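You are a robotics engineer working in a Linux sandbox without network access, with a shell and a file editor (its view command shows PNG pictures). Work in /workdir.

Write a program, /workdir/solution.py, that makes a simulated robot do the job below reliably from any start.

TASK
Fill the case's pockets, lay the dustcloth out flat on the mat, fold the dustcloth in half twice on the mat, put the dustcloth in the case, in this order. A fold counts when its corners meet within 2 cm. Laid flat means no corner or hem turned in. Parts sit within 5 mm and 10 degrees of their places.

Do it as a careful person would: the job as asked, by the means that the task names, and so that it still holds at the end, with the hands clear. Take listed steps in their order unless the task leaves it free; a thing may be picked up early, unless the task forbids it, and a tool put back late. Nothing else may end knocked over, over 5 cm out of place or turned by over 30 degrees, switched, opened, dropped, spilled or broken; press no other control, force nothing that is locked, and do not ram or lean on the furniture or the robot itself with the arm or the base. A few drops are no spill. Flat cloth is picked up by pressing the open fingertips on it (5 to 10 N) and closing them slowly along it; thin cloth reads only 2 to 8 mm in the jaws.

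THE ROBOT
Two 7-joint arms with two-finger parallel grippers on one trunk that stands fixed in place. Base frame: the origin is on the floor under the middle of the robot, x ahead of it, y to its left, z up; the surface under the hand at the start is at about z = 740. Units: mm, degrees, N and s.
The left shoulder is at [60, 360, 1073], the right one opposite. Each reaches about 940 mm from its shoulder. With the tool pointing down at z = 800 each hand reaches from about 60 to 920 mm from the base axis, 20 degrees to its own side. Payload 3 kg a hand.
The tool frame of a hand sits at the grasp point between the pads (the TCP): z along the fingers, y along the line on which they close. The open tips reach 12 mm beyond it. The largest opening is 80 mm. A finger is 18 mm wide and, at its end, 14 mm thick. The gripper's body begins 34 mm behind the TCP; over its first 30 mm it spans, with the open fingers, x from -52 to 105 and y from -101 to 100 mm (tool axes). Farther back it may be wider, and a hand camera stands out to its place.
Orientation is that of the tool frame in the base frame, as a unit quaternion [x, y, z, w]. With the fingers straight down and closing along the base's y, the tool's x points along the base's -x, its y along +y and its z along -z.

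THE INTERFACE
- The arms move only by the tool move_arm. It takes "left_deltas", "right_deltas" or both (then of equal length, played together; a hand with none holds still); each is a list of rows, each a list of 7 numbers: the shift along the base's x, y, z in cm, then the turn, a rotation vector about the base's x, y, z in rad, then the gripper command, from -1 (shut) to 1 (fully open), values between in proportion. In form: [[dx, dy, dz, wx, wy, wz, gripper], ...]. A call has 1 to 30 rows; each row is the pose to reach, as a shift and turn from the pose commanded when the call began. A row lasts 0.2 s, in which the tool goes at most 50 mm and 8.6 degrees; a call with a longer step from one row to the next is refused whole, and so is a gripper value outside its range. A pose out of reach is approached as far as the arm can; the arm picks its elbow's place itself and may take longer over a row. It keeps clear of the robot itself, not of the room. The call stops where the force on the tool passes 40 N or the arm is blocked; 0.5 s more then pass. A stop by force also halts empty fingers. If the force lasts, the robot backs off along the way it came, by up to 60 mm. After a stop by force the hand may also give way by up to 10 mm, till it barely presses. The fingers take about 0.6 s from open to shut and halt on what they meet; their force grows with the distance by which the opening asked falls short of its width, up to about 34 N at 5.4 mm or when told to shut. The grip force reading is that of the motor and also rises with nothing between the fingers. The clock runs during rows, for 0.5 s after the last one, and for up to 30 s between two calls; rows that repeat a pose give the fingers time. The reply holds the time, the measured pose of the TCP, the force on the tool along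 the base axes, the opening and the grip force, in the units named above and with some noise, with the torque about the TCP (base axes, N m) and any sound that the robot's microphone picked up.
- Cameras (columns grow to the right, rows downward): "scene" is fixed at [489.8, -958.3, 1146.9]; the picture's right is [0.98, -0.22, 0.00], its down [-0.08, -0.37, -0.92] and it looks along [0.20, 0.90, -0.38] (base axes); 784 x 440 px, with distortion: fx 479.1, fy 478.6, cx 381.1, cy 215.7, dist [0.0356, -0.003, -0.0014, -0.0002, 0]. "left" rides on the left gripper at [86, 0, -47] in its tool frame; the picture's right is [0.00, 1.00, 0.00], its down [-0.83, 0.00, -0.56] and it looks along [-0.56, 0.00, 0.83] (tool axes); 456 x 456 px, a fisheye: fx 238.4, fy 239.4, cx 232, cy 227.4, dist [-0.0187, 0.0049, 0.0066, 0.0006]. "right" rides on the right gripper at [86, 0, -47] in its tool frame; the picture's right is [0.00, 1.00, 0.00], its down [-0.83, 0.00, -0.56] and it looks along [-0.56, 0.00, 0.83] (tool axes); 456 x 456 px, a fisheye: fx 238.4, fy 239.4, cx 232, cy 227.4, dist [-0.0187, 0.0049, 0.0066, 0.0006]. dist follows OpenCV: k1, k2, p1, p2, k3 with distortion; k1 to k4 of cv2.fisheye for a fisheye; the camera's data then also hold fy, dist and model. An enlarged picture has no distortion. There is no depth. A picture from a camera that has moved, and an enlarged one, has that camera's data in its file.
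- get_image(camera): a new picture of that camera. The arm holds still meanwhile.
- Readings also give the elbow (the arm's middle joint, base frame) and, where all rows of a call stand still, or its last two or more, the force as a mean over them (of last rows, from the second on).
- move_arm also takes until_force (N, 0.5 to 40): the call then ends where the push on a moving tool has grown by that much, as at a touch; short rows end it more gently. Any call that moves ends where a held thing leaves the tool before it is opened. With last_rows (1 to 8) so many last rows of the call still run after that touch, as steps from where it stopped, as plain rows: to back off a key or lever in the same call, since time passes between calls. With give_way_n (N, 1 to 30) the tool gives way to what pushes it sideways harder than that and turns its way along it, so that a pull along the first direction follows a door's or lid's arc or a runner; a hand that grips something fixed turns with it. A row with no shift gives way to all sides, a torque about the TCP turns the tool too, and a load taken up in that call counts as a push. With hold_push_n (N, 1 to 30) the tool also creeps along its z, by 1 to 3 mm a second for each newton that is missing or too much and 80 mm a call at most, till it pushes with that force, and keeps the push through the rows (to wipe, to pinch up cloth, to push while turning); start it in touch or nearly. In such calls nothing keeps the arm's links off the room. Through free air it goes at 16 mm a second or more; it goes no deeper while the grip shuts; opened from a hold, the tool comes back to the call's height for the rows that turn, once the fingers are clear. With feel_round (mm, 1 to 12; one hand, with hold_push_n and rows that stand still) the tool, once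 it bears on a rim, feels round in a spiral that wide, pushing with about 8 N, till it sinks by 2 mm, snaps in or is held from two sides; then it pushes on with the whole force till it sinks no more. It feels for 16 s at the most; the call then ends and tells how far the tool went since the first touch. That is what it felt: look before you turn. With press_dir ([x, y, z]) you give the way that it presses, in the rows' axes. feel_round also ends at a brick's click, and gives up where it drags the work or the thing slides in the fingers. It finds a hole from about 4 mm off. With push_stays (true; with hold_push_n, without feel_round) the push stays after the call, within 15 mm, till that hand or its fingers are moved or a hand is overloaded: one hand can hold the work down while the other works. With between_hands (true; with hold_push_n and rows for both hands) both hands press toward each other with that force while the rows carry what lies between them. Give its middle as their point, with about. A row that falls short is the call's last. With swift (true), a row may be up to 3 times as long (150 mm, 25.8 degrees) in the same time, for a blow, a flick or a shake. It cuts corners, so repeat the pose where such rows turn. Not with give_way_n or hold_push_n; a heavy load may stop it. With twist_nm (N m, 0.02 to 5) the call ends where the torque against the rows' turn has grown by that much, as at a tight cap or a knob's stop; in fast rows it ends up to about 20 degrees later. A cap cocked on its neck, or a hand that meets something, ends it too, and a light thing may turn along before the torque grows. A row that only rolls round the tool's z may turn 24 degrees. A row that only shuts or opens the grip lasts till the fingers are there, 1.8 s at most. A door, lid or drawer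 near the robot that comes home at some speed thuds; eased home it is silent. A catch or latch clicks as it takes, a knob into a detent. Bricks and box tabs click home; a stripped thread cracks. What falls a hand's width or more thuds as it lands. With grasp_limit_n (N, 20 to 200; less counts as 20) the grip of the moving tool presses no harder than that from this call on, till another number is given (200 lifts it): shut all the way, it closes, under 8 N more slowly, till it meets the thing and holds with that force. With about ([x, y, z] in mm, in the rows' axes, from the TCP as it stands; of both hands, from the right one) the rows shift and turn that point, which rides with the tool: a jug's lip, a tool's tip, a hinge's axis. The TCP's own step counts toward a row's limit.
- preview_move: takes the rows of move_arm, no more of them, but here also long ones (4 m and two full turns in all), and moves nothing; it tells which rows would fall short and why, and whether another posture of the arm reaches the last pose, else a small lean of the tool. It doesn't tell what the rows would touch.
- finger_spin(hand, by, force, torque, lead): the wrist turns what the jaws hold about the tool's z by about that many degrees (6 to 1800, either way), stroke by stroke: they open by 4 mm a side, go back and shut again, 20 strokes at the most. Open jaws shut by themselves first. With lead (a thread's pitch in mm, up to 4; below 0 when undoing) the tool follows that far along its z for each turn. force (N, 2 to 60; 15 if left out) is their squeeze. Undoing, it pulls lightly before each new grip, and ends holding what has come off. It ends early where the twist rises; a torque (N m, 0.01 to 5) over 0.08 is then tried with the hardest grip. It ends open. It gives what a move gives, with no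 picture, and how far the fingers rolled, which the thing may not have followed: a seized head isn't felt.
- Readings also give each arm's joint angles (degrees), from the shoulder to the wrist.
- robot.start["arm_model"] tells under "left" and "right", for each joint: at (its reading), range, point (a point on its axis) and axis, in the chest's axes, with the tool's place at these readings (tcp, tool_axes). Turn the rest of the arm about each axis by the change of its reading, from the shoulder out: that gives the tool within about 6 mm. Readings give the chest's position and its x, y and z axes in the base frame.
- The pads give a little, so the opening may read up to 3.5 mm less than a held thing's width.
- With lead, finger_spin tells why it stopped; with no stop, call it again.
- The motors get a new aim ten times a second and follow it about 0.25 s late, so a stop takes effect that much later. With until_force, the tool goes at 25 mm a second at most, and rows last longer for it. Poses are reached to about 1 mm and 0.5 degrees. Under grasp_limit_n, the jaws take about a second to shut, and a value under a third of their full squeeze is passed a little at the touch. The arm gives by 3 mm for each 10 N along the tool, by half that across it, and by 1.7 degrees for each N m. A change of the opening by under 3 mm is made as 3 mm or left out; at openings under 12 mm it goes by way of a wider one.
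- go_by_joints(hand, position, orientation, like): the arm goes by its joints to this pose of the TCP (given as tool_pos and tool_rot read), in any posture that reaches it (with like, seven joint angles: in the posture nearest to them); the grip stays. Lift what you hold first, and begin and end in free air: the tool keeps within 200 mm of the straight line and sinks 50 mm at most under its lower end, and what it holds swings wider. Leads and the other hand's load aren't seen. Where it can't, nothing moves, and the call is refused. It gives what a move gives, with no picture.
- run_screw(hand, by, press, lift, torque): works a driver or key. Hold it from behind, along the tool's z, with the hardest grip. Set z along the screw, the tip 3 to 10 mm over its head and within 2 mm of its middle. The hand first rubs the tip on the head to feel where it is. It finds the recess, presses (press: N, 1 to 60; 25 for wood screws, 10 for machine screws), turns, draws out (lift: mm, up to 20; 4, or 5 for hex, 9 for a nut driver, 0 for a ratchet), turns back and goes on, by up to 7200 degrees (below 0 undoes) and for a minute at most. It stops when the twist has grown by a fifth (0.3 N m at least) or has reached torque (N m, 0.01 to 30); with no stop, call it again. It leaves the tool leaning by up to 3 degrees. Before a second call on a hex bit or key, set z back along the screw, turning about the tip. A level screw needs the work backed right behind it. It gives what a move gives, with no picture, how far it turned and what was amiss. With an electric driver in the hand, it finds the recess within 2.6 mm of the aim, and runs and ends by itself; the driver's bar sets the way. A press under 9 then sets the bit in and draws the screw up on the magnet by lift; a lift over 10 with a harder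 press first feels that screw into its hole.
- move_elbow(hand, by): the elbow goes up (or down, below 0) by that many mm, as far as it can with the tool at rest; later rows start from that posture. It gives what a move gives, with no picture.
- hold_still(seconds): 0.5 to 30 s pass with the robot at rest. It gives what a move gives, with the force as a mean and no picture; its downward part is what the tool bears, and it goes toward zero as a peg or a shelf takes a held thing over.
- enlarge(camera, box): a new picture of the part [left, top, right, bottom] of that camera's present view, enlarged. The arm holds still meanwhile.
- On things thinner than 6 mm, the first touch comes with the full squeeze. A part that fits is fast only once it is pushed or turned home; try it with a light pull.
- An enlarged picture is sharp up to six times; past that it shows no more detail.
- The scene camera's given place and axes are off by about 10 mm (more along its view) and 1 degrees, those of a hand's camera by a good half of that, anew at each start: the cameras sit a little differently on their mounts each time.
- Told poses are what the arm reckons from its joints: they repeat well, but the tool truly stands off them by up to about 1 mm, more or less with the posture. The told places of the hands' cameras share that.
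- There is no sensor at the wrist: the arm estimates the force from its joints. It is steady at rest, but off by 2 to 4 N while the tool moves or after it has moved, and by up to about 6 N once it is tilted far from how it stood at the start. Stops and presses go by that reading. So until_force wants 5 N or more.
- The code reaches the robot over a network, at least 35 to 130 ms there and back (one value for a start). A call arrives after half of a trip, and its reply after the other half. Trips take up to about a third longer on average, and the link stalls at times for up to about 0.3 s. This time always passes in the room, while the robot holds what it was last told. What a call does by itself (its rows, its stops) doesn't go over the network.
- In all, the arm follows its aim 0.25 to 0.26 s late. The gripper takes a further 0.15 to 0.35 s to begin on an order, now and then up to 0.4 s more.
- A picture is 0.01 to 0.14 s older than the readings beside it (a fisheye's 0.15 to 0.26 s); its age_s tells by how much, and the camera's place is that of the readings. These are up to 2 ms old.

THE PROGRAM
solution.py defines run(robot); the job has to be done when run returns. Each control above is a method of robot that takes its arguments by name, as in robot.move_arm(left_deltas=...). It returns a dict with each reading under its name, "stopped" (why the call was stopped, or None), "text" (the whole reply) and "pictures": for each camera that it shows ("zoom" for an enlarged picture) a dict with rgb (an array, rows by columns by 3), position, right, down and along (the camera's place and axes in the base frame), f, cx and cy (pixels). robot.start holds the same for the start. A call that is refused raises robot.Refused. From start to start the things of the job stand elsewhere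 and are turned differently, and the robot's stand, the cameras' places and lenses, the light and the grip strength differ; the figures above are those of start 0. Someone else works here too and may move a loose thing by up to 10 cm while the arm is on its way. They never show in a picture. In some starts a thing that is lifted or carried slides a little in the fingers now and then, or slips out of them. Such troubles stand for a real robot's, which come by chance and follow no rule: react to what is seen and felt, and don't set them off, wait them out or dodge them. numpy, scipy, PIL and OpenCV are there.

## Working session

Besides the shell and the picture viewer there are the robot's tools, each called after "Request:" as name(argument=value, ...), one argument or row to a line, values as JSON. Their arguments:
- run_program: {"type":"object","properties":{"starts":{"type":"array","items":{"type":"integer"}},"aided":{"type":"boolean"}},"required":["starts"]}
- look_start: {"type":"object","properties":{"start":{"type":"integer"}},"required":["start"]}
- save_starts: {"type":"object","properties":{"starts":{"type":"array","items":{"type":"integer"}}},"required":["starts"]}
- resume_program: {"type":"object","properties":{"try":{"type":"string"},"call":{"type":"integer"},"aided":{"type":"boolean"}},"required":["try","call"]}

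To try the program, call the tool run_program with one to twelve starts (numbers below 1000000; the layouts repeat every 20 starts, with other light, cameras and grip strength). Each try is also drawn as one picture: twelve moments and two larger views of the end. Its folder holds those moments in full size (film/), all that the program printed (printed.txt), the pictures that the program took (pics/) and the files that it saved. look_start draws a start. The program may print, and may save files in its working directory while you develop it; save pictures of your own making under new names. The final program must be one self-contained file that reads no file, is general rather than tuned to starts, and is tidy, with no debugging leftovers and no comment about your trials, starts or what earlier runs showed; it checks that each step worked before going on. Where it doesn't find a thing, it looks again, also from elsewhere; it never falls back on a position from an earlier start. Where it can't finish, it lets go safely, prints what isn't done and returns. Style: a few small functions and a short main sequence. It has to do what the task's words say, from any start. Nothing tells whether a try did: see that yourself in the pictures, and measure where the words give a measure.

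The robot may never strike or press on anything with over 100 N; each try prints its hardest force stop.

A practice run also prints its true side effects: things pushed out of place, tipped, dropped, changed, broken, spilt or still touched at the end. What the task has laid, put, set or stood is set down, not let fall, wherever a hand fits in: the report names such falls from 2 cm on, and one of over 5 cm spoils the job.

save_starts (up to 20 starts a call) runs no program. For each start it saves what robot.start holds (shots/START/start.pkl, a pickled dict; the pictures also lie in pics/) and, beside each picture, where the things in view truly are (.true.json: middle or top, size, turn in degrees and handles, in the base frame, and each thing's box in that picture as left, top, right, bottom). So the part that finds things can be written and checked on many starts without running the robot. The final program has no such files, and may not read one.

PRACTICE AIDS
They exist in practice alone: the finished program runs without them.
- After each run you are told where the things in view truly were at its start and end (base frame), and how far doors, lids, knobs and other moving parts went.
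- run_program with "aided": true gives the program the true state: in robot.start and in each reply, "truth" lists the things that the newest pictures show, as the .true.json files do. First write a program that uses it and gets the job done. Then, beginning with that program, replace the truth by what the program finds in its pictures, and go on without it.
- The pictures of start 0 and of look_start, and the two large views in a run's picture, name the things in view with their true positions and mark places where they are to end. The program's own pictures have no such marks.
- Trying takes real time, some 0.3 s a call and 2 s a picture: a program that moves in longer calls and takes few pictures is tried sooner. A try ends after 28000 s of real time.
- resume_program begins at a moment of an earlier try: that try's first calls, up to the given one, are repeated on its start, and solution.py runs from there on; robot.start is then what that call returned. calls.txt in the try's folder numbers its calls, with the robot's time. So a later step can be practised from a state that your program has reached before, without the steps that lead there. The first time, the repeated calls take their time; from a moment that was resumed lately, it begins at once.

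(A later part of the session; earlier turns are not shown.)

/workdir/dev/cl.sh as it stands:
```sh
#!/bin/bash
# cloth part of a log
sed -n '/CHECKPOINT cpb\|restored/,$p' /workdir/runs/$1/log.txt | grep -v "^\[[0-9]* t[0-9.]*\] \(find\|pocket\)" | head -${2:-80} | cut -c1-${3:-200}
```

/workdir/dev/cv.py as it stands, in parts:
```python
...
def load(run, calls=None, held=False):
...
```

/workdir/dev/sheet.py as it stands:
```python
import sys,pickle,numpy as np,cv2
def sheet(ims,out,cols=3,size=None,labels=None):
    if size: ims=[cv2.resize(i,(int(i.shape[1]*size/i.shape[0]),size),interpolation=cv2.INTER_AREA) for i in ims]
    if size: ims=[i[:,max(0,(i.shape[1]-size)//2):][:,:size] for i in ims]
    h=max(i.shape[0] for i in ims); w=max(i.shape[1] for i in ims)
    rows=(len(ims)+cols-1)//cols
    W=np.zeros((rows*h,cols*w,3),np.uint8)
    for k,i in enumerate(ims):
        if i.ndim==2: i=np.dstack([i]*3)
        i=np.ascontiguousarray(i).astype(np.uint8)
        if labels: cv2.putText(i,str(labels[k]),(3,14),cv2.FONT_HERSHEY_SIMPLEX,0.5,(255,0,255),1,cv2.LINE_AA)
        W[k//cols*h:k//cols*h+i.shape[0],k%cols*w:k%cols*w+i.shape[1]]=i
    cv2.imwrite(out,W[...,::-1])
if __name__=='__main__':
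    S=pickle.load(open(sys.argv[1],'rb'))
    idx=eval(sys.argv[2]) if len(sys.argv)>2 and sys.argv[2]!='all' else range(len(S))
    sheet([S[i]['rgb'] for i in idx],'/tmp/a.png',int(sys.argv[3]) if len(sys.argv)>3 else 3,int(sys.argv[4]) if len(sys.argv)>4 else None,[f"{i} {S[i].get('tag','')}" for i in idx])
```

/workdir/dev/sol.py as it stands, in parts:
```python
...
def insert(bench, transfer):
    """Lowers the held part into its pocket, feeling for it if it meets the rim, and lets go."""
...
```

```bash
cd /workdir && for r in 11 12; do echo == $r; dev/cl.sh 113_start$r 300 190 | grep -v "elbow\|touch\|shut\|press\|slid \|tail\|hem \|grasp\|left the tool"; done
```

```text
== 11
[211 t352.6] CHECKPOINT cpb 211
[215 t360.3] cloth [815.2 405.6 743. ] 24 ([[728, 447, 741], [775, 338, 742], [814, 303, 741], [883, 503, 743]], 0.24, [119, 168, 165, 52, 197, 212])
[215 t360.3] flat? 302.2 [906.5 302.7 743. ] 8.5 242.9
[231 t409.6] cloth [664.5 236.3 743. ] 31 ([[712, 49, 743], [655, 161, 751], [664, 452, 761], [634, 174, 743]], 0.31, [126, 406, 147, 291, 26, 280])
[248 t463.6] cloth [667.3 222.4 743. ] 56 ([[665, 451, 770], [801, 137, 747], [579, 34, 743], [617, 247, 744]], 0.53, [343, 427, 211, 245, 214, 216])
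[256 t488.2] stretch 364.3 418.4 2.8 2.2
[265 t505.8] cloth [645.6  68.3 743. ] 50 ([[590, 290, 741], [789, 29, 748], [608, -171, 754], [725, 121, 748]], 0.5, [328, 462, 216, 270, 112, 315])
[265 t505.8] flat? 216.7 [580.2  72.7 743. ] 42.9 27.8
[273 t537.8] stretch 308.9 342.1 2.2 2.0
[279 t552.4] cloth [623.6  72.9 743. ] 65 ([[506, 236, 632], [533, -101, 652], [734, -94, 743], [704, 255, 744]], 0.68, [339, 416, 228, 221, 406, 350])
[279 t552.4] slide [702.6 253.4 732.9 -94.1] [ 876.5  244.   876.5 -106. ] [ 0. 22.] [-20.  34.]
[287 t570.2] cloth [722.9  75.  743. ] 102 ([[584, 256, 748], [575, -98, 743], [872, -104, 743], [876, 244, 744]], 0.99, [354, 461, 292, 297, 456, 348])
[287 t570.2] flat? 5.9 [723.2  74.3 743. ] -1.1 -2.1
[288 t572.2] CHECKPOINT cpflat 288
[288 t572.2] slide [580.2 252.2 573.2 -97.8] [ 523.  234.  523. -116.] [ 0. 22.] [-0. 22.]
[296 t587.0] cloth [677.9  59.7 743. ] 102 ([[530, 237, 742], [529, -115, 740], [826, -120, 743], [823, 237, 744]], 0.99, [352, 464, 293, 297, 459, 357])
[296 t587.0] at edge? 7.2 [678.   59.6 743. ] 0.2 [669.5  59.    0. ]
[296 t587.0] slide [ 530.9  234.1  532.2 -115.9] [ 523.  234.  523. -116.] [ 0. 22.] [ 0. 22.]
[304 t602.3] cloth [669.8  58.4 743. ] 102 ([[522, 235, 741], [520, -115, 738], [817, -122, 743], [815, 235, 744]], 0.99, [350, 463, 293, 297, 458, 357])
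[304 t602.3] at edge? 7.4 [669.7  58.7 743. ] -0.1 [669.5  59.    0. ]
[313 t629.3] span 286.2 2.4 2.1
[319 t645.3] CHECKPOINT cpstrip 319
[323 t650.1] cloth [664.8  15.2 743. ] 52 ([[517, -66, 735], [518, -72, 737], [814, -73, 743], [809, -72, 743]], 0.51, [6, 297, 292, 296, 291, 5])
[323 t650.1] strip 814.0 [105. -74.] [104. -74.]
[323 t650.1] mishap the first fold is not neat
[331 t662.6] cloth [664.8  15.2 743. ] 52 ([[517, -66, 735], [518, -72, 737], [814, -73, 743], [809, -72, 743]], 0.51, [6, 297, 292, 296, 291, 5])
[331 t662.6] flat? 170.2 [664.9 100.9 743. ] 0.2 52.1
[346 t707.2] cloth [680.6 182.3 743. ] 42 ([[659, -9, 743], [750, 179, 743], [665, 436, 761], [617, 117, 743]], 0.41, [209, 445, 133, 271, 147, 323])
[354 t731.6] stretch 396.8 454.7 2.7 2.2
[363 t749.8] cloth [644.9  40.7 743. ] 46 ([[587, -185, 760], [760, 85, 743], [551, 268, 746], [776, 25, 743]], 0.46, [321, 455, 283, 278, 62, 331])
[363 t749.8] flat? 243.3 [562.   57.7 743. ] 51.0 34.7
[375 t788.2] stretch 280.1 307.1 2.7 2.2
[381 t802.0] cloth [734.2  59.3 743. ] 92 ([[591, -113, 751], [637, 202, 743], [885, 241, 752], [854, -98, 743]], 0.9, [318, 460, 264, 251, 370, 341])
[381 t802.0] flat? 35.5 [733.7  63.2 743. ] 0.8 -15.7
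[389 t824.7] stretch 319.5 338.8 2.1 2.1
[395 t839.1] cloth [622.3  82.7 743. ] 65 ([[523, -107, 654], [540, 226, 643], [702, 271, 752], [731, -71, 743]], 0.68, [334, 430, 229, 200, 367, 343])
[395 t839.1] slide [700.  272.9 728.2 -72.8] [ 876.5  244.   876.5 -106. ] [ 0. 22.] [-20.  34.]
[400 t854.8] mishap a pose was out of reach
[408 t869.3] cloth [727.5  64.3 743. ] 101 ([[582, -114, 747], [588, 236, 743], [880, 242, 749], [878, -106, 743]], 0.99, [350, 464, 296, 292, 448, 348])
[408 t869.3] flat? 7.1 [727.8  65.2 743. ] -0.2 -15.0
[409 t871.1] CHECKPOINT cpflat 409
[409 t871.1] slide [ 582.1  240.8  580.6 -109.2] [ 523.  234.  523. -116.] [ 0. 22.] [-20.  22.]
[418 t886.5] cloth [677.6  60.5 743. ] 101 ([[531, -118, 743], [530, 229, 741], [823, 242, 749], [826, -112, 743]], 0.99, [347, 464, 295, 293, 452, 354])
[418 t886.5] at edge? 5.7 [677.3  60.4 743. ] 0.7 [669.5  59.    0. ]
[427 t913.4] span 275.4 2.0 2.0
[433 t929.2] CHECKPOINT cpstrip 433
[439 t935.9] cloth [657.6  15.4 743. ] 51 ([[515, -71, 747], [514, -68, 743], [808, -68, 743], [809, -49, 746]], 0.5, [5, 293, 295, 294, 296, 19])
[439 t935.9] strip 805.0 [104. -74.] [105. -69.]
[444 t950.4] hooked 3.9 2.2
[449 t964.1] CHECKPOINT cppacket 449
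[458 t979.1] cloth [729.5  17.2 743. ] 26 ([[802, -69, 744], [801, -65, 750], [805, -68, 743], [810, -50, 746]], 0.26, [7, 3, 21, 9, 18, 19])
[458 t979.1] packet 6.5 [729.3  17.3 743. ] 0.8 [7.9 6.7] 18.1
[471 t1015.3] cloth [ 681.5 -329.6  743. ] 27 ([[773, -292, 764], [770, -290, 759], [773, -258, 745], [759, -268, 747]], 0.26, [6, 39, 33, 35, 27, 17])
[471 t1015.3] packet 8.3 [ 679.7 -328.   743. ] 84.2 [12.3  8.8] 27.1
[471 t1015.3] in bay [  5.  -14.4]
real 1353 cpu 56
== 12
[209 t359.9] CHECKPOINT cpb 209
[213 t367.5] cloth [708.3 412.4 743. ] 23 ([[626, 455, 741], [653, 343, 741], [681, 325, 741], [818, 493, 744]], 0.23, [115, 141, 196, 33, 223, 217])
[213 t367.5] flat? 295.6 [840.2 346.6 743. ] -78.8 231.0
[227 t405.1] cloth [635.6 249.3 743. ] 42 ([[706, 186, 742], [627, 65, 743], [718, 151, 757], [687, 453, 757]], 0.38, [145, 40, 268, 126, 393, 304])
[243 t454.1] cloth [664.  226.1 743. ] 41 ([[634, 131, 761], [680, 446, 778], [640, 212, 743], [729, 37, 743]], 0.38, [319, 83, 135, 240, 413, 196])
[256 t504.1] stretch 346.0 418.9 2.3 2.7
[266 t522.7] cloth [632.   39.6 743. ] 51 ([[781, 21, 752], [590, 267, 743], [725, 84, 743], [560, -155, 743]], 0.5, [312, 85, 283, 227, 423, 290])
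[266 t522.7] flat? 222.1 [558.8  53.9 743. ] 42.1 13.0
[277 t553.6] stretch 280.8 303.2 2.1 2.1
[283 t567.2] cloth [726.4  69.6 743. ] 91 ([[881, -71, 743], [835, 250, 743], [597, 250, 743], [592, -105, 743]], 0.89, [324, 429, 291, 238, 430, 355])
[283 t567.2] flat? 30.6 [730.1  74.7 743. ] 1.7 -7.4
[291 t593.1] stretch 326.8 334.4 2.1 2.1
[297 t607.5] cloth [632.   75.7 743. ] 71 ([[735, -92, 747], [737, 252, 743], [533, 243, 656], [528, -102, 653]], 0.73, [344, 402, 228, 222, 421, 345])
[297 t607.5] slide [736.  250.9 733.5 -93.5] [ 876.5  247.   876.5 -103. ] [ 0. 22.] [-20.  34.]
[305 t625.1] cloth [723.1  69.6 743. ] 102 ([[875, -100, 747], [874, 248, 743], [579, 243, 743], [581, -109, 745]], 0.98, [348, 453, 294, 295, 462, 352])
[305 t625.1] flat? 8.0 [723.4  70.  743. ] 0.4 -10.0
[306 t626.8] CHECKPOINT cpflat 306
[306 t626.8] slide [ 575.7  243.9  578.2 -106.1] [ 523.  237.  523. -113.] [ 0. 22.] [-20.  22.]
[314 t641.2] cloth [677.   63.3 743. ] 103 ([[826, -108, 745], [823, 245, 743], [529, 235, 741], [531, -116, 741]], 1.0, [353, 454, 295, 294, 464, 351])
[314 t641.2] at edge? 5.4 [677.   63.1 743. ] 0.6 [669.5  62.    0. ]
[323 t669.6] span 274.9 2.1 2.1
[329 t685.4] CHECKPOINT cpstrip 329
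[334 t691.2] cloth [660.1  14.8 743. ] 50 ([[800, -68, 750], [803, -71, 750], [511, -69, 730], [507, -72, 734]], 0.5, [4, 290, 293, 293, 296, 6])
[334 t691.2] strip 803.0 [104. -74.] [106. -73.]
[339 t705.6] hooked 2.1 2.7
[344 t720.4] CHECKPOINT cppacket 344
[353 t733.8] cloth [733.   14.7 743. ] 27 ([[799, -70, 744], [800, -74, 743], [806, -69, 746], [813, -69, 743]], 0.26, [4, 7, 14, 8, 14, 8])
[353 t733.8] packet 5.9 [733.3  14.8 743. ] 1.3 [ 6.3 10.1] 18.3
[366 t768.2] cloth [ 678.3 -335.2  743. ] 27 ([[763, -264, 747], [766, -263, 745], [770, -288, 748], [762, -260, 753]], 0.25, [4, 25, 7, 25, 9, 30])
[366 t768.2] packet 12.1 [ 676.4 -334.5  743. ] 89.0 [15.8  8.6] 33.5
[366 t768.2] in bay [ -1. -11.]
[366 t768.2] mishap the cloth does not lie neatly in the case
[374 t780.6] cloth [ 678.4 -335.4  743. ] 27 ([[763, -264, 747], [766, -263, 745], [770, -288, 748], [762, -260, 753]], 0.25, [4, 25, 7, 25, 9, 30])
[374 t780.6] flat? 235.6 [ 616.8 -436.6  743. ] 0.1 264.1
[390 t825.2] cloth [684.4   9.3 743. ] 32 ([[705, 160, 743], [744, 157, 743], [641, -42, 744], [658, -42, 742]], 0.31, [39, 212, 207, 224, 217, 17])
[406 t867.0] cloth [650.7 204.5 743. ] 49 ([[746, 91, 743], [682, 433, 747], [695, 198, 751], [606, 18, 743]], 0.45, [348, 119, 158, 235, 422, 201])
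[414 t896.5] stretch 378.5 446.3 1.7 2.1
[423 t914.6] cloth [635.5  50.3 743. ] 49 ([[749, 0, 743], [583, 240, 743], [758, 117, 743], [605, -177, 741]], 0.48, [292, 117, 228, 214, 418, 331])
[423 t914.6] flat? 235.4 [547.8  78.5 743. ] 59.6 18.0
[434 t946.2] stretch 270.9 321.6 2.5 2.1
[440 t959.9] cloth [744.9  75.7 743. ] 83 ([[861, -97, 743], [849, 231, 743], [658, 263, 743], [592, -79, 747]], 0.8, [328, 413, 270, 194, 403, 348])
[440 t959.9] flat? 51.0 [731.7  81.5 743. ] -6.0 1.3
[448 t987.7] stretch 321.0 334.4 2.3 1.9
[454 t1002.4] cloth [633.3  75.6 743. ] 72 ([[736, -100, 747], [735, 248, 743], [535, 244, 655], [531, -99, 652]], 0.73, [348, 409, 226, 219, 413, 343])
[454 t1002.4] slide [ 733.8  247.2  734.3 -102.7] [ 876.5  247.   876.5 -103. ] [ 0. 22.] [-20.  34.]
[462 t1020.2] cloth [721.5  73.  743. ] 103 ([[875, -98, 748], [866, 250, 743], [573, 245, 743], [581, -107, 747]], 0.99, [348, 457, 294, 293, 457, 352])
[462 t1020.2] flat? 7.0 [721.5  72.8 743. ] 1.1 -7.0
[463 t1022.1] CHECKPOINT cpflat 463
[463 t1022.1] slide [ 571.6  244.9  578.4 -105. ] [ 523.  237.  523. -113.] [ 0. 22.] [-20.  22.]
[472 t1037.3] cloth [677.6  63.1 743. ] 103 ([[825, -113, 747], [822, 240, 743], [529, 236, 741], [531, -115, 744]], 1.0, [353, 458, 294, 293, 459, 351])
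[472 t1037.3] at edge? 4.3 [677.5  62.7 743. ] 0.3 [669.5  62.    0. ]
[472 t1037.3] slide [ 530.2  237.   531.8 -113. ] [ 523.  237.  523. -113.] [ 0. 22.] [-0. 22.]
[480 t1052.5] cloth [670.2  62.8 743. ] 103 ([[817, -114, 747], [815, 240, 743], [521, 236, 740], [522, -115, 744]], 1.0, [354, 458, 295, 294, 460, 351])
[480 t1052.5] at edge? 4.6 [670.3  62.4 743. ] 0.1 [669.5  62.    0. ]
real 1401 cpu 64
```

```bash
cd /workdir && python3 - <<'E'
import pickle,sys; sys.path.insert(0,'dev')
from sheet import sheet
ims=[];lab=[]
for r,calls in ((0,(254,301,314)),(3,(340,353)),(4,(334,347)),(1,(240,255,263,289)),(5,(268,304)),(2,(501,408,425))):
    S=pickle.load(open(f'runs/113_start{r}/shots.pkl','rb'))
    for s in S:
        if s['call'] in calls: ims.append(s['rgb']); lab.append(f"{r} {s['call']}")
sheet(ims,'/tmp/a.png',4,490,lab)
E
```

```text
(no output)
```

View /tmp/a.png

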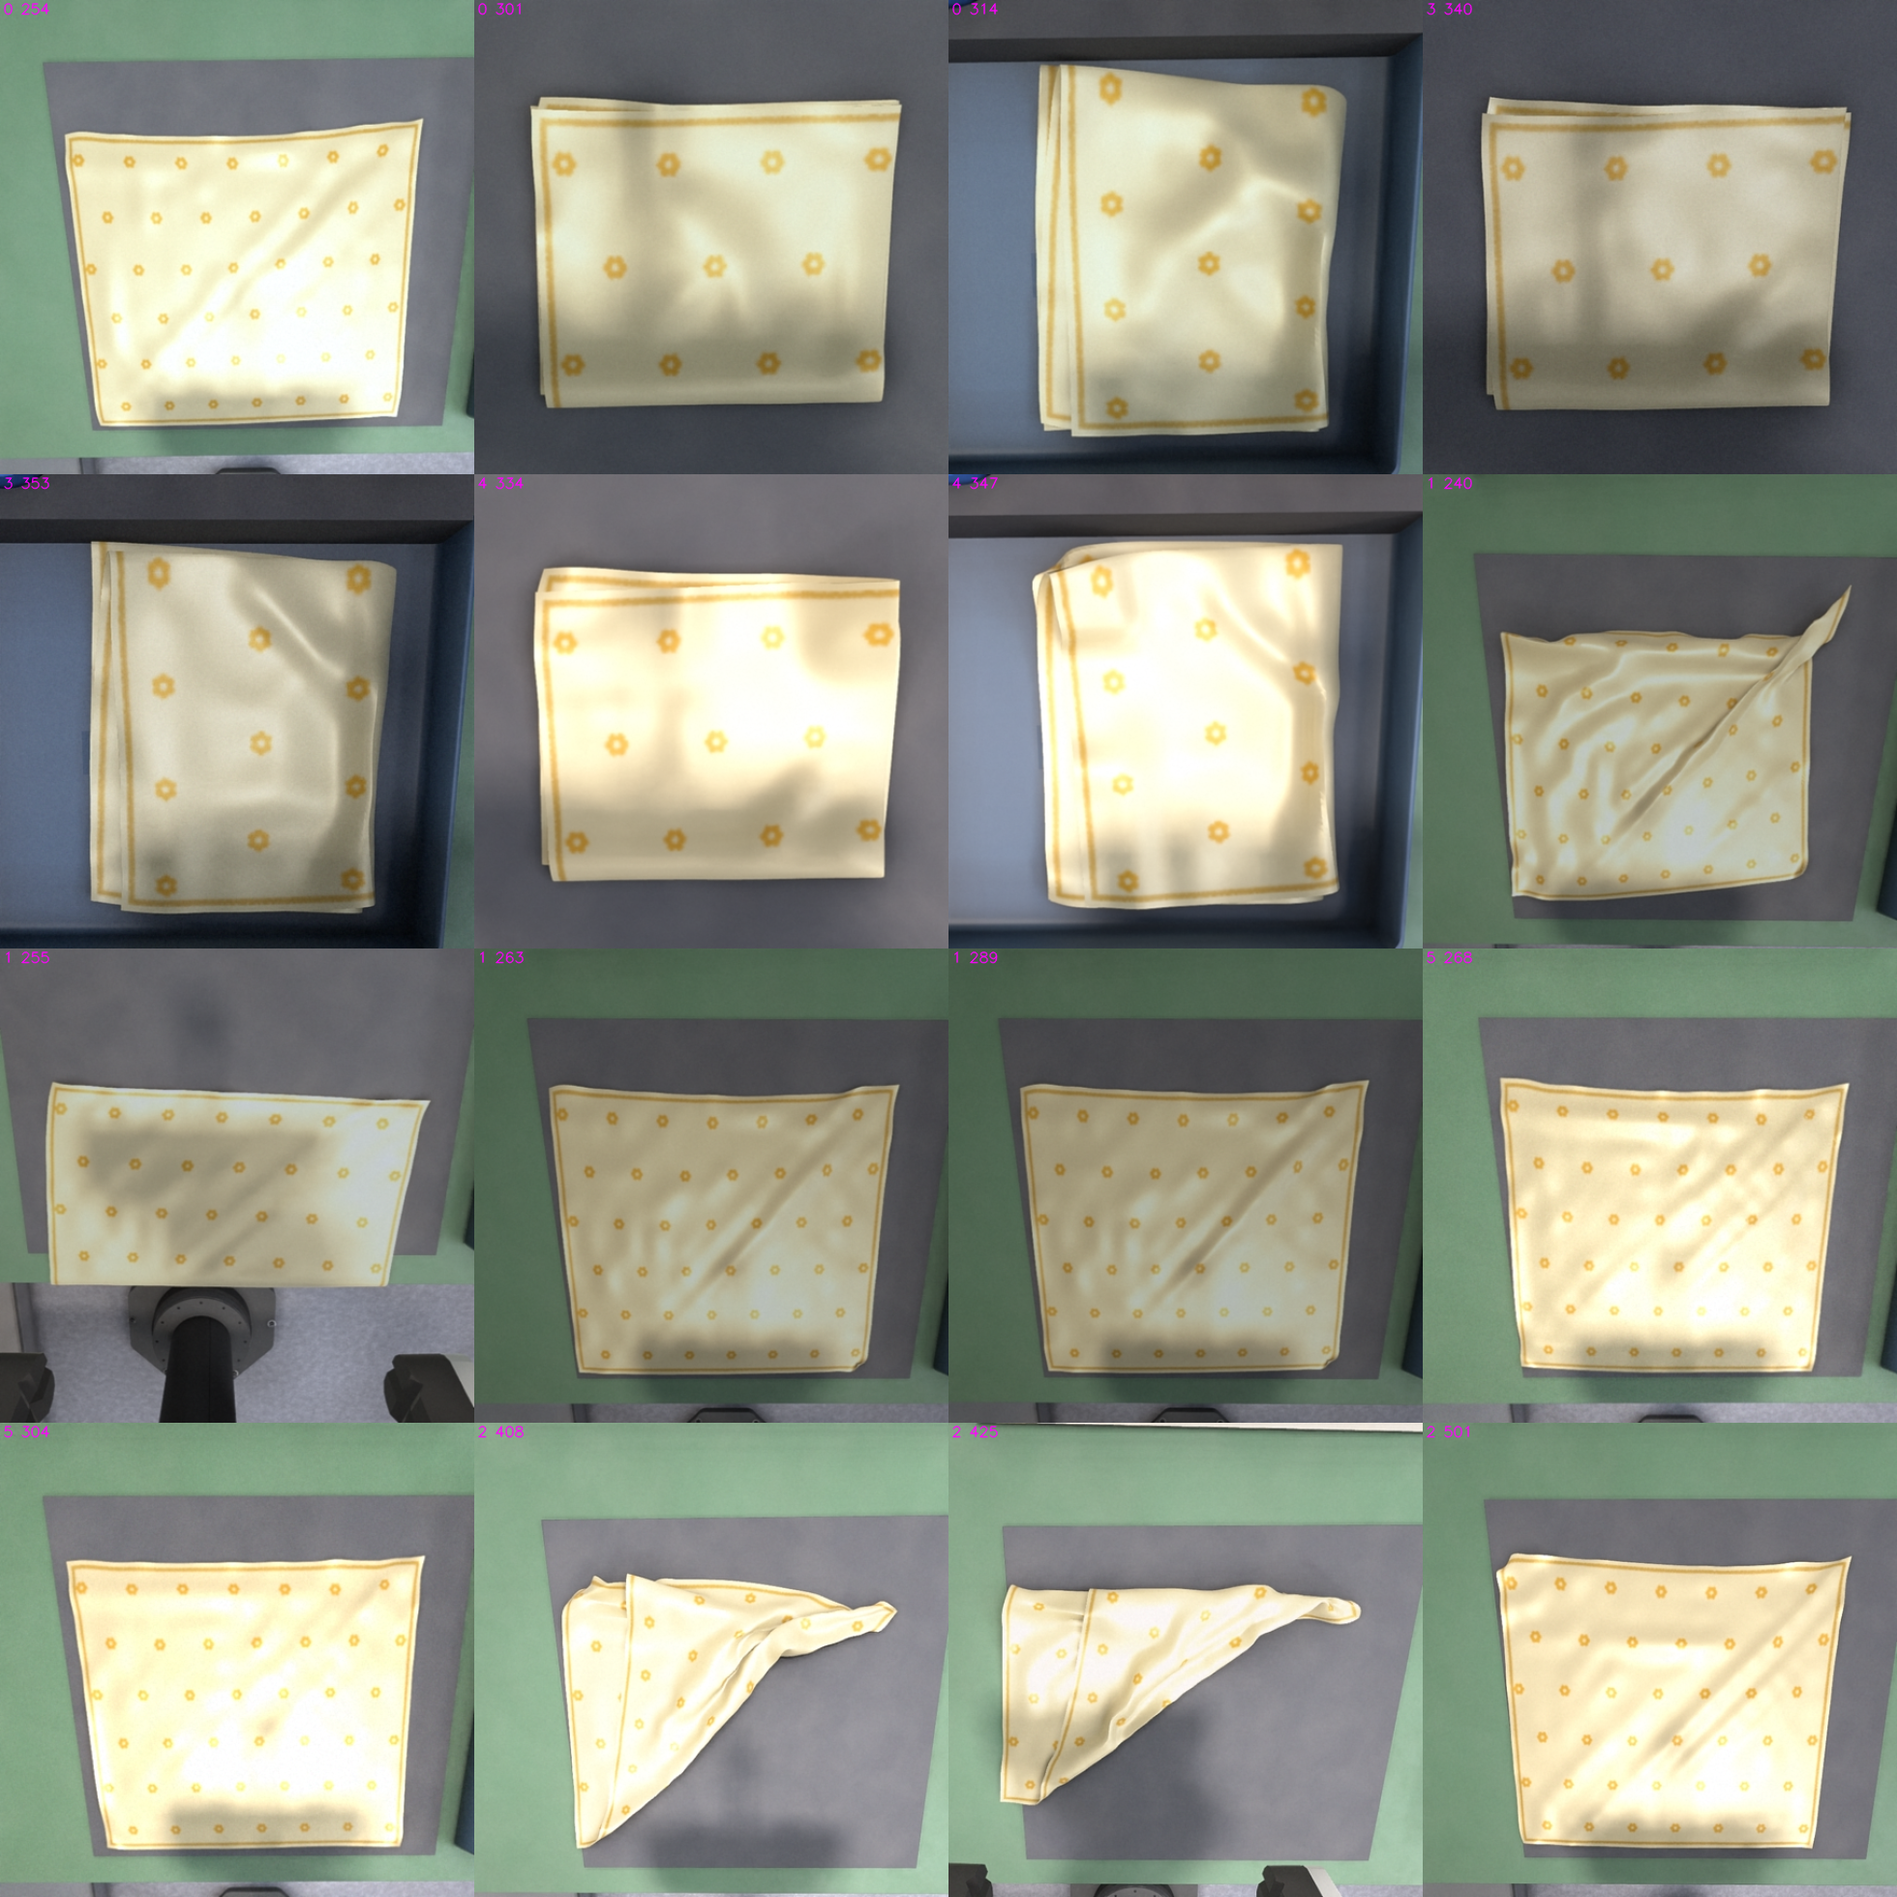

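```bash
cd /workdir
python3 - <<'E'
import pickle,sys; sys.path.insert(0,'dev')
import numpy as np
from sheet import sheet
ims=[];lab=[]
for r,calls in ((11,(408,418,439,458,471)),(12,(334,353,366))):
    S=pickle.load(open(f'runs/113_start{r}/shots.pkl','rb'))
    for s in S:
        if s['call'] in calls: ims.append(s['rgb']); lab.append(f"{r} {s['call']}")
sheet(ims,'/tmp/a.png',4,490,lab)
for r,calls in ((0,(263,)),(3,(301,)),(4,(295,)),(5,(286,313,340)),(2,(493,501))):
    S=pickle.load(open(f'runs/113_start{r}/shots.pkl','rb'))
    for s in S:
        if s['call'] in calls: print(r,s['call'],[s['read'][k] for k in ('right_elbow','right_joint angles','left_elbow','chest position')])
E
grep -h "elbow\|\[text\]" runs/113_start2/log.txt | tail -14 | cut -c1-220; grep -h "shut 22" runs/113_start*/log.txt; grep -h "text\]" runs/113_start*/log.txt | grep -v "meet the other\|at its end" | cut -c1-200 | head -20; cat /tmp/mc.txt | grep -c OK; grep FAIL /tmp/mc.txt | cut -c1-150
```

```text
0 263 [[209.2, -309.0, 1359.0], [7.5, 14.7, 22.0, 109.0, -22.3, 41.7, -137.3], [118.0, 374.1, 1394.0], [-0.0, -0.1, 1073.0]]
3 301 [[210.0, -310.0, 1358.9], [7.0, 14.9, 22.7, 108.8, -23.0, 41.8, -137.0], [118.1, 368.9, 1394.2], [0.0, 0.1, 1073.1]]
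4 295 [[208.1, -308.0, 1360.1], [8.8, 14.5, 20.6, 109.0, -21.5, 41.4, -137.9], [117.0, 366.1, 1394.9], [-0.1, -0.1, 1072.9]]
5 286 [[195.0, -278.9, 1359.1], [34.5, 14.1, -6.8, 109.0, -11.9, 39.8, -144.0], [117.0, 360.1, 1393.9], [0.1, -0.1, 1073.0]]
5 313 [[196.2, -285.0, 1359.9], [29.9, 13.8, -2.1, 109.4, -13.3, 39.4, -142.9], [117.0, 364.1, 1394.0], [-0.1, 0.0, 1073.0]]
5 340 [[199.1, -287.9, 1359.7], [26.0, 14.1, 2.3, 108.6, -14.9, 40.8, -142.1], [116.9, 364.9, 1394.0], [0.1, 0.0, 1073.1]]
2 493 [[234.9, -298.1, 1342.1], [9.5, 20.7, 22.8, 100.5, -25.3, 45.4, -134.8], [117.0, 358.9, 1395.1], [-0.0, -0.0, 1073.0]]
2 501 [[181.0, -311.1, 1372.1], [4.8, 9.7, 28.3, 115.9, -23.9, 40.6, -131.7], [118.1, 356.9, 1394.1], [0.0, -0.0, 1073.1]]
[303 t576.1] elbow right -45.0 [   5.7   38.4   17.    99.5  -17.    42.9 -122. ]
[316 t599.5] elbow right -63.0
[317 t600.9] elbow right -21.4 [   5.7   61.3   12.2   59.5   16.4   89.7 -139.6]
[339 t635.7] elbow left -114.3
[340 t636.9] elbow left -53.6 [-15.5 -29.3  18.2 145.    9.8  63.6  -4.3]
[457 t967.5] elbow right -62.2
[458 t969.0] elbow right -38.0 [  27.8   28.    19.7   88.4  -29.1   53.6 -120.4]
   [text] 507 ['right hand..t 5, 6 at its end (1 is at the shoulder); short by 18.0 mm and 1.0 degrees)']
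   [text] 510 ['right hand..nt 5, 6 at its end (1 is at the shoulder); short by 7.0 mm and 0.0 degrees)']
   [text] 511 ['right hand..t 5, 6 at its end (1 is at the shoulder); short by 18.0 mm and 6.0 degrees)']
   [text] 512 ['right hand..t 5, 6 at its end (1 is at the shoulder); short by 32.0 mm and 1.0 degrees)']
   [text] 515 ['right hand..nt 5, 6 at its end (1 is at the shoulder); short by 7.0 mm and 0.0 degrees)']
   [text] 516 ['right hand..t 5, 6 at its end (1 is at the shoulder); short by 18.0 mm and 6.0 degrees)']
   [text] 517 ['right hand..t 5, 6 at its end (1 is at the shoulder); short by 18.0 mm and 6.0 degrees)']
[305 t609.9] shut 22 ('right', 2.8)
[462 t992.3] shut 22 ('right', 2.1)
[357 t746.9] shut 22 ('right', 2.5)
[344 t699.3] shut 22 ('right', 2.4)
[338 t692.3] shut 22 ('right', 2.6)
62
10 FAIL bit box [ 889. -383.  786.] up 12s roll stic~l scre~r scre stic~r stic~r stic~r stic~r stic~r stic~r stic~r stic~r
20 FAIL wax stick [ 746. -440.  744.] 175.0 30s roll scre~r scre STUCK
22 FAIL bit box [ 735. -386.  744.] up 36s roll scre stic~r stic~r stic~r stic~r stic~r stic~r stic~r stic~r stic~r stic~r
26 FAIL wax stick [ 851. -240.  742.] -119.0 9s roll scre STUCK
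31 FAIL grease pot [ 875. -442.  786.] -10.0 9s box stic roll scre STUCK
33 FAIL short screwdriver [ 755. -231.  742.] 147.0 6s STUCK
46 FAIL bit box [ 875. -438.  786.] up 17s roll scre stic~r stic~r stic~r stic~r stic~r stic~r stic~r stic~r stic~r stic~r
54 FAIL thread lock bottle [ 698. -252.  742.] 28.0 9s pot box stic roll scre STUCK
55 FAIL grease pot [ 856. -104.  742.] -97.0 10s box roll stic~l stic scre~r scre STUCK
66 FAIL thread lock bottle [ 880. -179.  742.] 45.0 5s pot box stic roll scre STUCK
```

View /tmp/a.png

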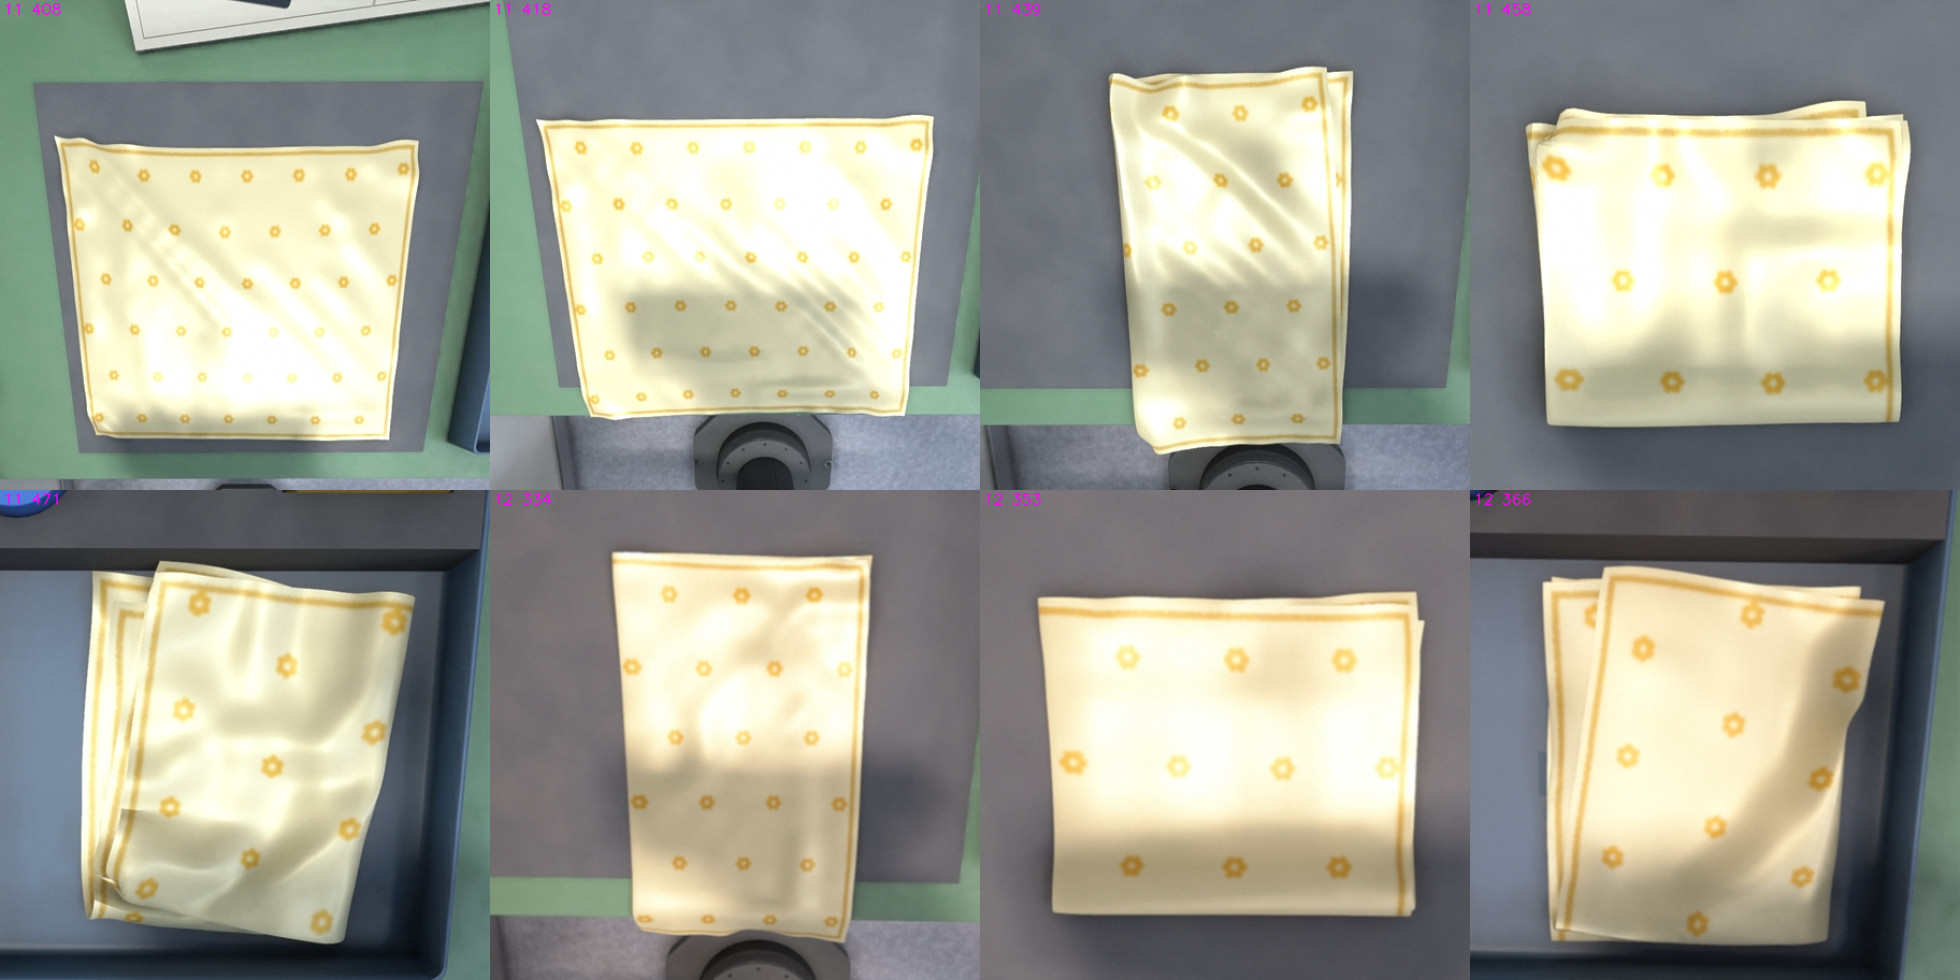

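```bash
cd /workdir && sed '/CHECKPOINT cpb/,$d' runs/113_start2/log.txt | grep -v "find \|elbow\|gripped" | cut -c1-170 | head -90
```

```text
[37 t38.2] mounts [-4.3 -3.6  5.7  0.8 -3.8  8.2] [-0.4  6.  -5.4  0.9 -4.  -2.3]
[41 t53.0] table [745. -50. 742.] 530.5 523.5
[42 t54.7] CHECKPOINT cpa 42
[47 t65.5] plan thread lock bottle True right [ 815.1 -138.3  788.    -0.    20.    -0.    80. ] [ 885.5 -390.5  818.   -15.    20.    -0.    80. ]
[50 t73.1] take thread lock bottle [ 814.9 -138.3  742. ] [814.0, -138.0, 782.0] [ 814.9 -138.3  788.    -0.    20.    -0.    80. ]
[57 t84.4] pocket thread lock bottle 2 2.8 [ 887.7 -410.3  786. ] -0.0 expected [ 885.5 -390.5  786. ]
[63 t93.0] pocket thread lock bottle 3 0.0 [ 893.1 -485.1  786. ] -4.5 expected [ 890.7 -485.5  786. ]
   [stop] 65 stopped in row 1 (right hand): the held thing left the tool; the comma [-2.0, 0.3, -1.2] [-0.4, 0.1, -1.4]
[65 t96.4] mishap stopped in row 1 (right hand): the held thing left the tool; the commanded pose is now the measured one
[75 t117.8] plan grease pot True right [567.9  -8.8 775.   25.   20.   -0.   47.9] [ 888.3 -412.   805.   -16.    20.    -0.    47.9]
[78 t124.6] take grease pot [569.9  -9.9 742. ] [569.0, -9.0, 763.0] [569.9  -9.9 775.   25.   20.   -0.   47.9]
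[85 t137.3] pocket grease pot 3 0.2 [ 888.1 -412.7  772. ] -3.3 expected [ 888.3 -412.   786. ]
[89 t142.9] insert grease pot depth 13.6 aimed 14.0 [-1.  -0.   0.4] [ 1.   1.  -2.6] [ 888.2 -412.8  805.4  -15.7   19.9    0.     0. ]
[93 t148.1] seated? grease pot [-1.2  0.2  0. ] ([887.0, -412.0, 793.0], 0)
[102 t163.0] plan tape roll True right [686.8  83.7 765.   30.1  20.   -0.   58. ] [ 812.9 -417.9  795.   -16.    20.    -0.    58. ]
[105 t169.9] take tape roll [686.8  83.5 742. ] [686.0, 84.0, 754.0] [686.8  83.5 765.   30.   20.   -0.   58. ]
[112 t183.7] pocket tape roll 3 0.0 [ 813.  -417.7  786. ] -2.7 expected [ 812.9 -417.9  786. ]
[116 t189.2] insert tape roll depth 6.6 aimed 7.0 [-0.6  0.1  0.4] [-0.5  0.8 -1.1] [ 812.7 -417.7  801.9  -16.1   19.9    0.     0. ]
[120 t194.6] seated? tape roll [-0.5  0.1  0. ] ([812.0, -417.0, 784.0], 0)
[129 t209.2] plan thread lock bottle False right [ 881.9 -549.4  806.     7.    20.     0.    66. ] [ 805.2 -120.5  762.  -250.    20.    -0.    66. ]
[132 t218.7] take thread lock bottle [ 835.6 -555.9  799. ] [875.0, -550.0, 798.0] [ 881.2 -549.9  806.  -172.4  -20.    -0.    66. ]
[143 t245.3] plan bit box True right [802.3  18.4 767.   43.4  20.   -0.   38. ] [ 810.4 -567.7  797.   -91.    20.    -0.    38. ]
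[146 t251.2] take bit box [802.6  18.1 742. ] [802.0, 19.0, 756.0] [802.6  18.1 767.   44.2  20.   -0.   38. ]
   [stop] 152 stopped in row 4 (right hand): the held thing left the tool; the comma [-1.1, -1.0, 0.6] [0.8, 2.4, -0.8]
[152 t261.2] mishap stopped in row 4 (right hand): the held thing left the tool; the commanded pose is now the measured one
[156 t268.0] plan bit box True right [802.8  18.6 767.   44.6  20.   -0.   56. ] [ 810.4 -567.7  797.   -91.    20.    -0.    56. ]
[159 t273.5] take bit box [802.9  17.9 742. ] [802.0, 18.0, 756.0] [802.9  17.9 767.   45.3  20.   -0.   56. ]
[166 t287.7] pocket bit box 3 0.2 [ 810.3 -567.2  786. ] -1.1 expected [ 810.4 -567.7  786. ]
[171 t294.4] insert bit box depth 9.3 aimed 9.4 [-0.8 -0.8  0.1] [ 0.5  2.1 -1.4] [ 810.4 -567.3  801.9  -91.1   19.8   -0.2    0. ]
[175 t302.2] seated? bit box [-0.7 -0.6  0. ] ([810.0, -567.0, 786.0], 0)
[178 t308.0] plan thread lock bottle True right [ 807.1 -120.4  762.  -250.9  -20.     0.    46. ] [ 885.9 -485.1  818.    -1.1   70.     0.    46. ]
[182 t320.2] take thread lock bottle [ 822.5 -163.9  755. ] [809.0, -126.0, 755.0] [ 807.4 -120.5  762.  -250.8  -20.    -0.    46. ]
[190 t340.4] pocket thread lock bottle 3 0.8 [ 893.9 -484.9  786. ] -0.1 expected [ 892.9 -485.3  786. ]
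   [text] 195 ['right hand..t 2, 5 at its end (1 is at the shoulder); short by 13.0 mm and 1.0 degrees)']
[195 t348.8] mishap a pose was out of reach
[205 t375.6] plan thread lock bottle True right [ 808.7 -122.2  762.  -251.5  -20.    -0.    38. ] [ 886.9 -484.8  818.    -1.1   70.     0.    38. ]
[210 t389.5] take thread lock bottle [ 824.  -165.5  755. ] [810.0, -128.0, 755.0] [ 809.2 -122.   762.  -251.3  -20.    -0.    38. ]
[218 t408.9] pocket thread lock bottle 3 0.8 [ 894. -485.  786.] -0.1 expected [ 893.9 -484.9  786. ]
   [text] 223 ['right hand..t 2, 5 at its end (1 is at the shoulder); short by 12.0 mm and 1.0 degrees)']
[223 t416.6] mishap a pose was out of reach
[233 t445.3] plan wax stick True right [643.8 -11.5 792.   15.   20.   -0.   38. ] [ 812.9 -489.5  822.   -31.1   20.    -0.    38. ]
[237 t451.0] take wax stick [644.9 -12.1 742. ] [644.0, -12.0, 773.0] [644.9 -12.1 792.   15.   20.   -0.   38. ]
[245 t464.2] pocket wax stick 3 0.2 [ 811.6 -489.8  786. ] -5.0 expected [ 812.9 -489.5  786. ]
[249 t469.9] insert wax stick depth 13.8 aimed 14.0 [0.1 0.1 0.2] [-1.8  1.1 -1.9] [ 811.1 -489.5  821.7  -31.    20.5    0.1    0. ]
[253 t475.2] seated? wax stick [0.  1.4 0. ] ([811.0, -488.0, 803.0], 0)
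[256 t479.9] plan short screwdriver True right [ 620.7 -123.   762.   -48.6   50.    -0.    33. ] [ 884.2 -570.8  827.  -141.1  -40.    -0.    33. ]
[259 t487.0] pocket short screwdriver 3 0.0 [ 888.3 -567.   786. ] -0.9 expected [ 888.6 -567.2  786. ]
[262 t492.7] take short screwdriver [ 669.4 -181.3  756.3] [641.0, -147.0, 756.0] [ 621.  -122.8  762.   -50.4   50.     0.    33. ]
[271 t512.7] insert short screwdriver depth 32.7 aimed 32.8 [-0.3 -0.1  0.1] [ 1.   0.5 -1.2] [ 883.7 -570.7  828.8 -141.1  -39.9   -0.     0. ]
[275 t521.8] seated? short screwdriver [-0.4 -0.4  0. ] ([888.0, -567.0, 794.0], 0)
[278 t527.5] plan thread lock bottle False right [ 812.6 -129.3  765.8  -72.4   -0.    15.    45. ] [ 685.5 -120.2  765.8  -20.    -0.    15.    45. ]
[281 t535.0] take thread lock bottle [ 826.8 -172.9  755. ] [814.0, -135.0, 755.0] [ 812.2 -129.3  765.8  -71.4   -0.    15.    45. ]
[292 t556.6] plan thread lock bottle False right [ 685.6 -119.6  762.   -21.9   50.    -0.    37.9] [ 691.1 -123.5  788.   -30.   -40.    -0.    37.9]
[295 t561.8] take thread lock bottle [ 729.3 -137.3  755. ] [692.0, -122.0, 755.0] [ 686.6 -120.1  762.   -22.1   50.    -0.    37.9]
   [stop] 301 stopped in row 11 (right hand): the held thing left the tool; the comm [-1.2, -1.3, 1.6] [0.0, 1.2, -1.4]
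[301 t572.6] mishap stopped in row 11 (right hand): the held thing left the tool; the commanded pose is now the measured one
[306 t579.3] plan thread lock bottle False right [ 667.8 -110.5  762.   -26.4   50.    -0.    48. ] [ 691.1 -123.5  788.   -30.   -40.    -0.    48. ]
[309 t584.7] take thread lock bottle [ 710.2 -131.5  755. ] [674.0, -114.0, 755.0] [ 668.8 -111.3  762.   -26.    50.    -0.    48. ]
[320 t605.3] plan thread lock bottle True right [ 684.7 -119.8  788.     5.    20.    -0.    38. ] [ 892.3 -485.1  818.   -31.1   20.    -0.    38. ]
[323 t609.8] take thread lock bottle [ 685.9 -119.7  742. ] [685.0, -119.0, 782.0] [ 685.9 -119.7  788.     5.    20.    -0.    38. ]
[330 t623.3] pocket thread lock bottle 3 0.0 [ 892.6 -485.1  786. ] -3.2 expected [ 892.3 -485.1  786. ]
[334 t629.1] insert thread lock bottle depth 13.7 aimed 14.0 [-0.7  0.2  0.3] [-1.   1.1 -2.8] [ 892.3 -484.9  817.9  -30.8   19.9   -0.1    0. ]
[338 t634.5] seated? thread lock bottle [-0.5  0.2  0. ] ([892.0, -484.0, 812.0], 0)
```

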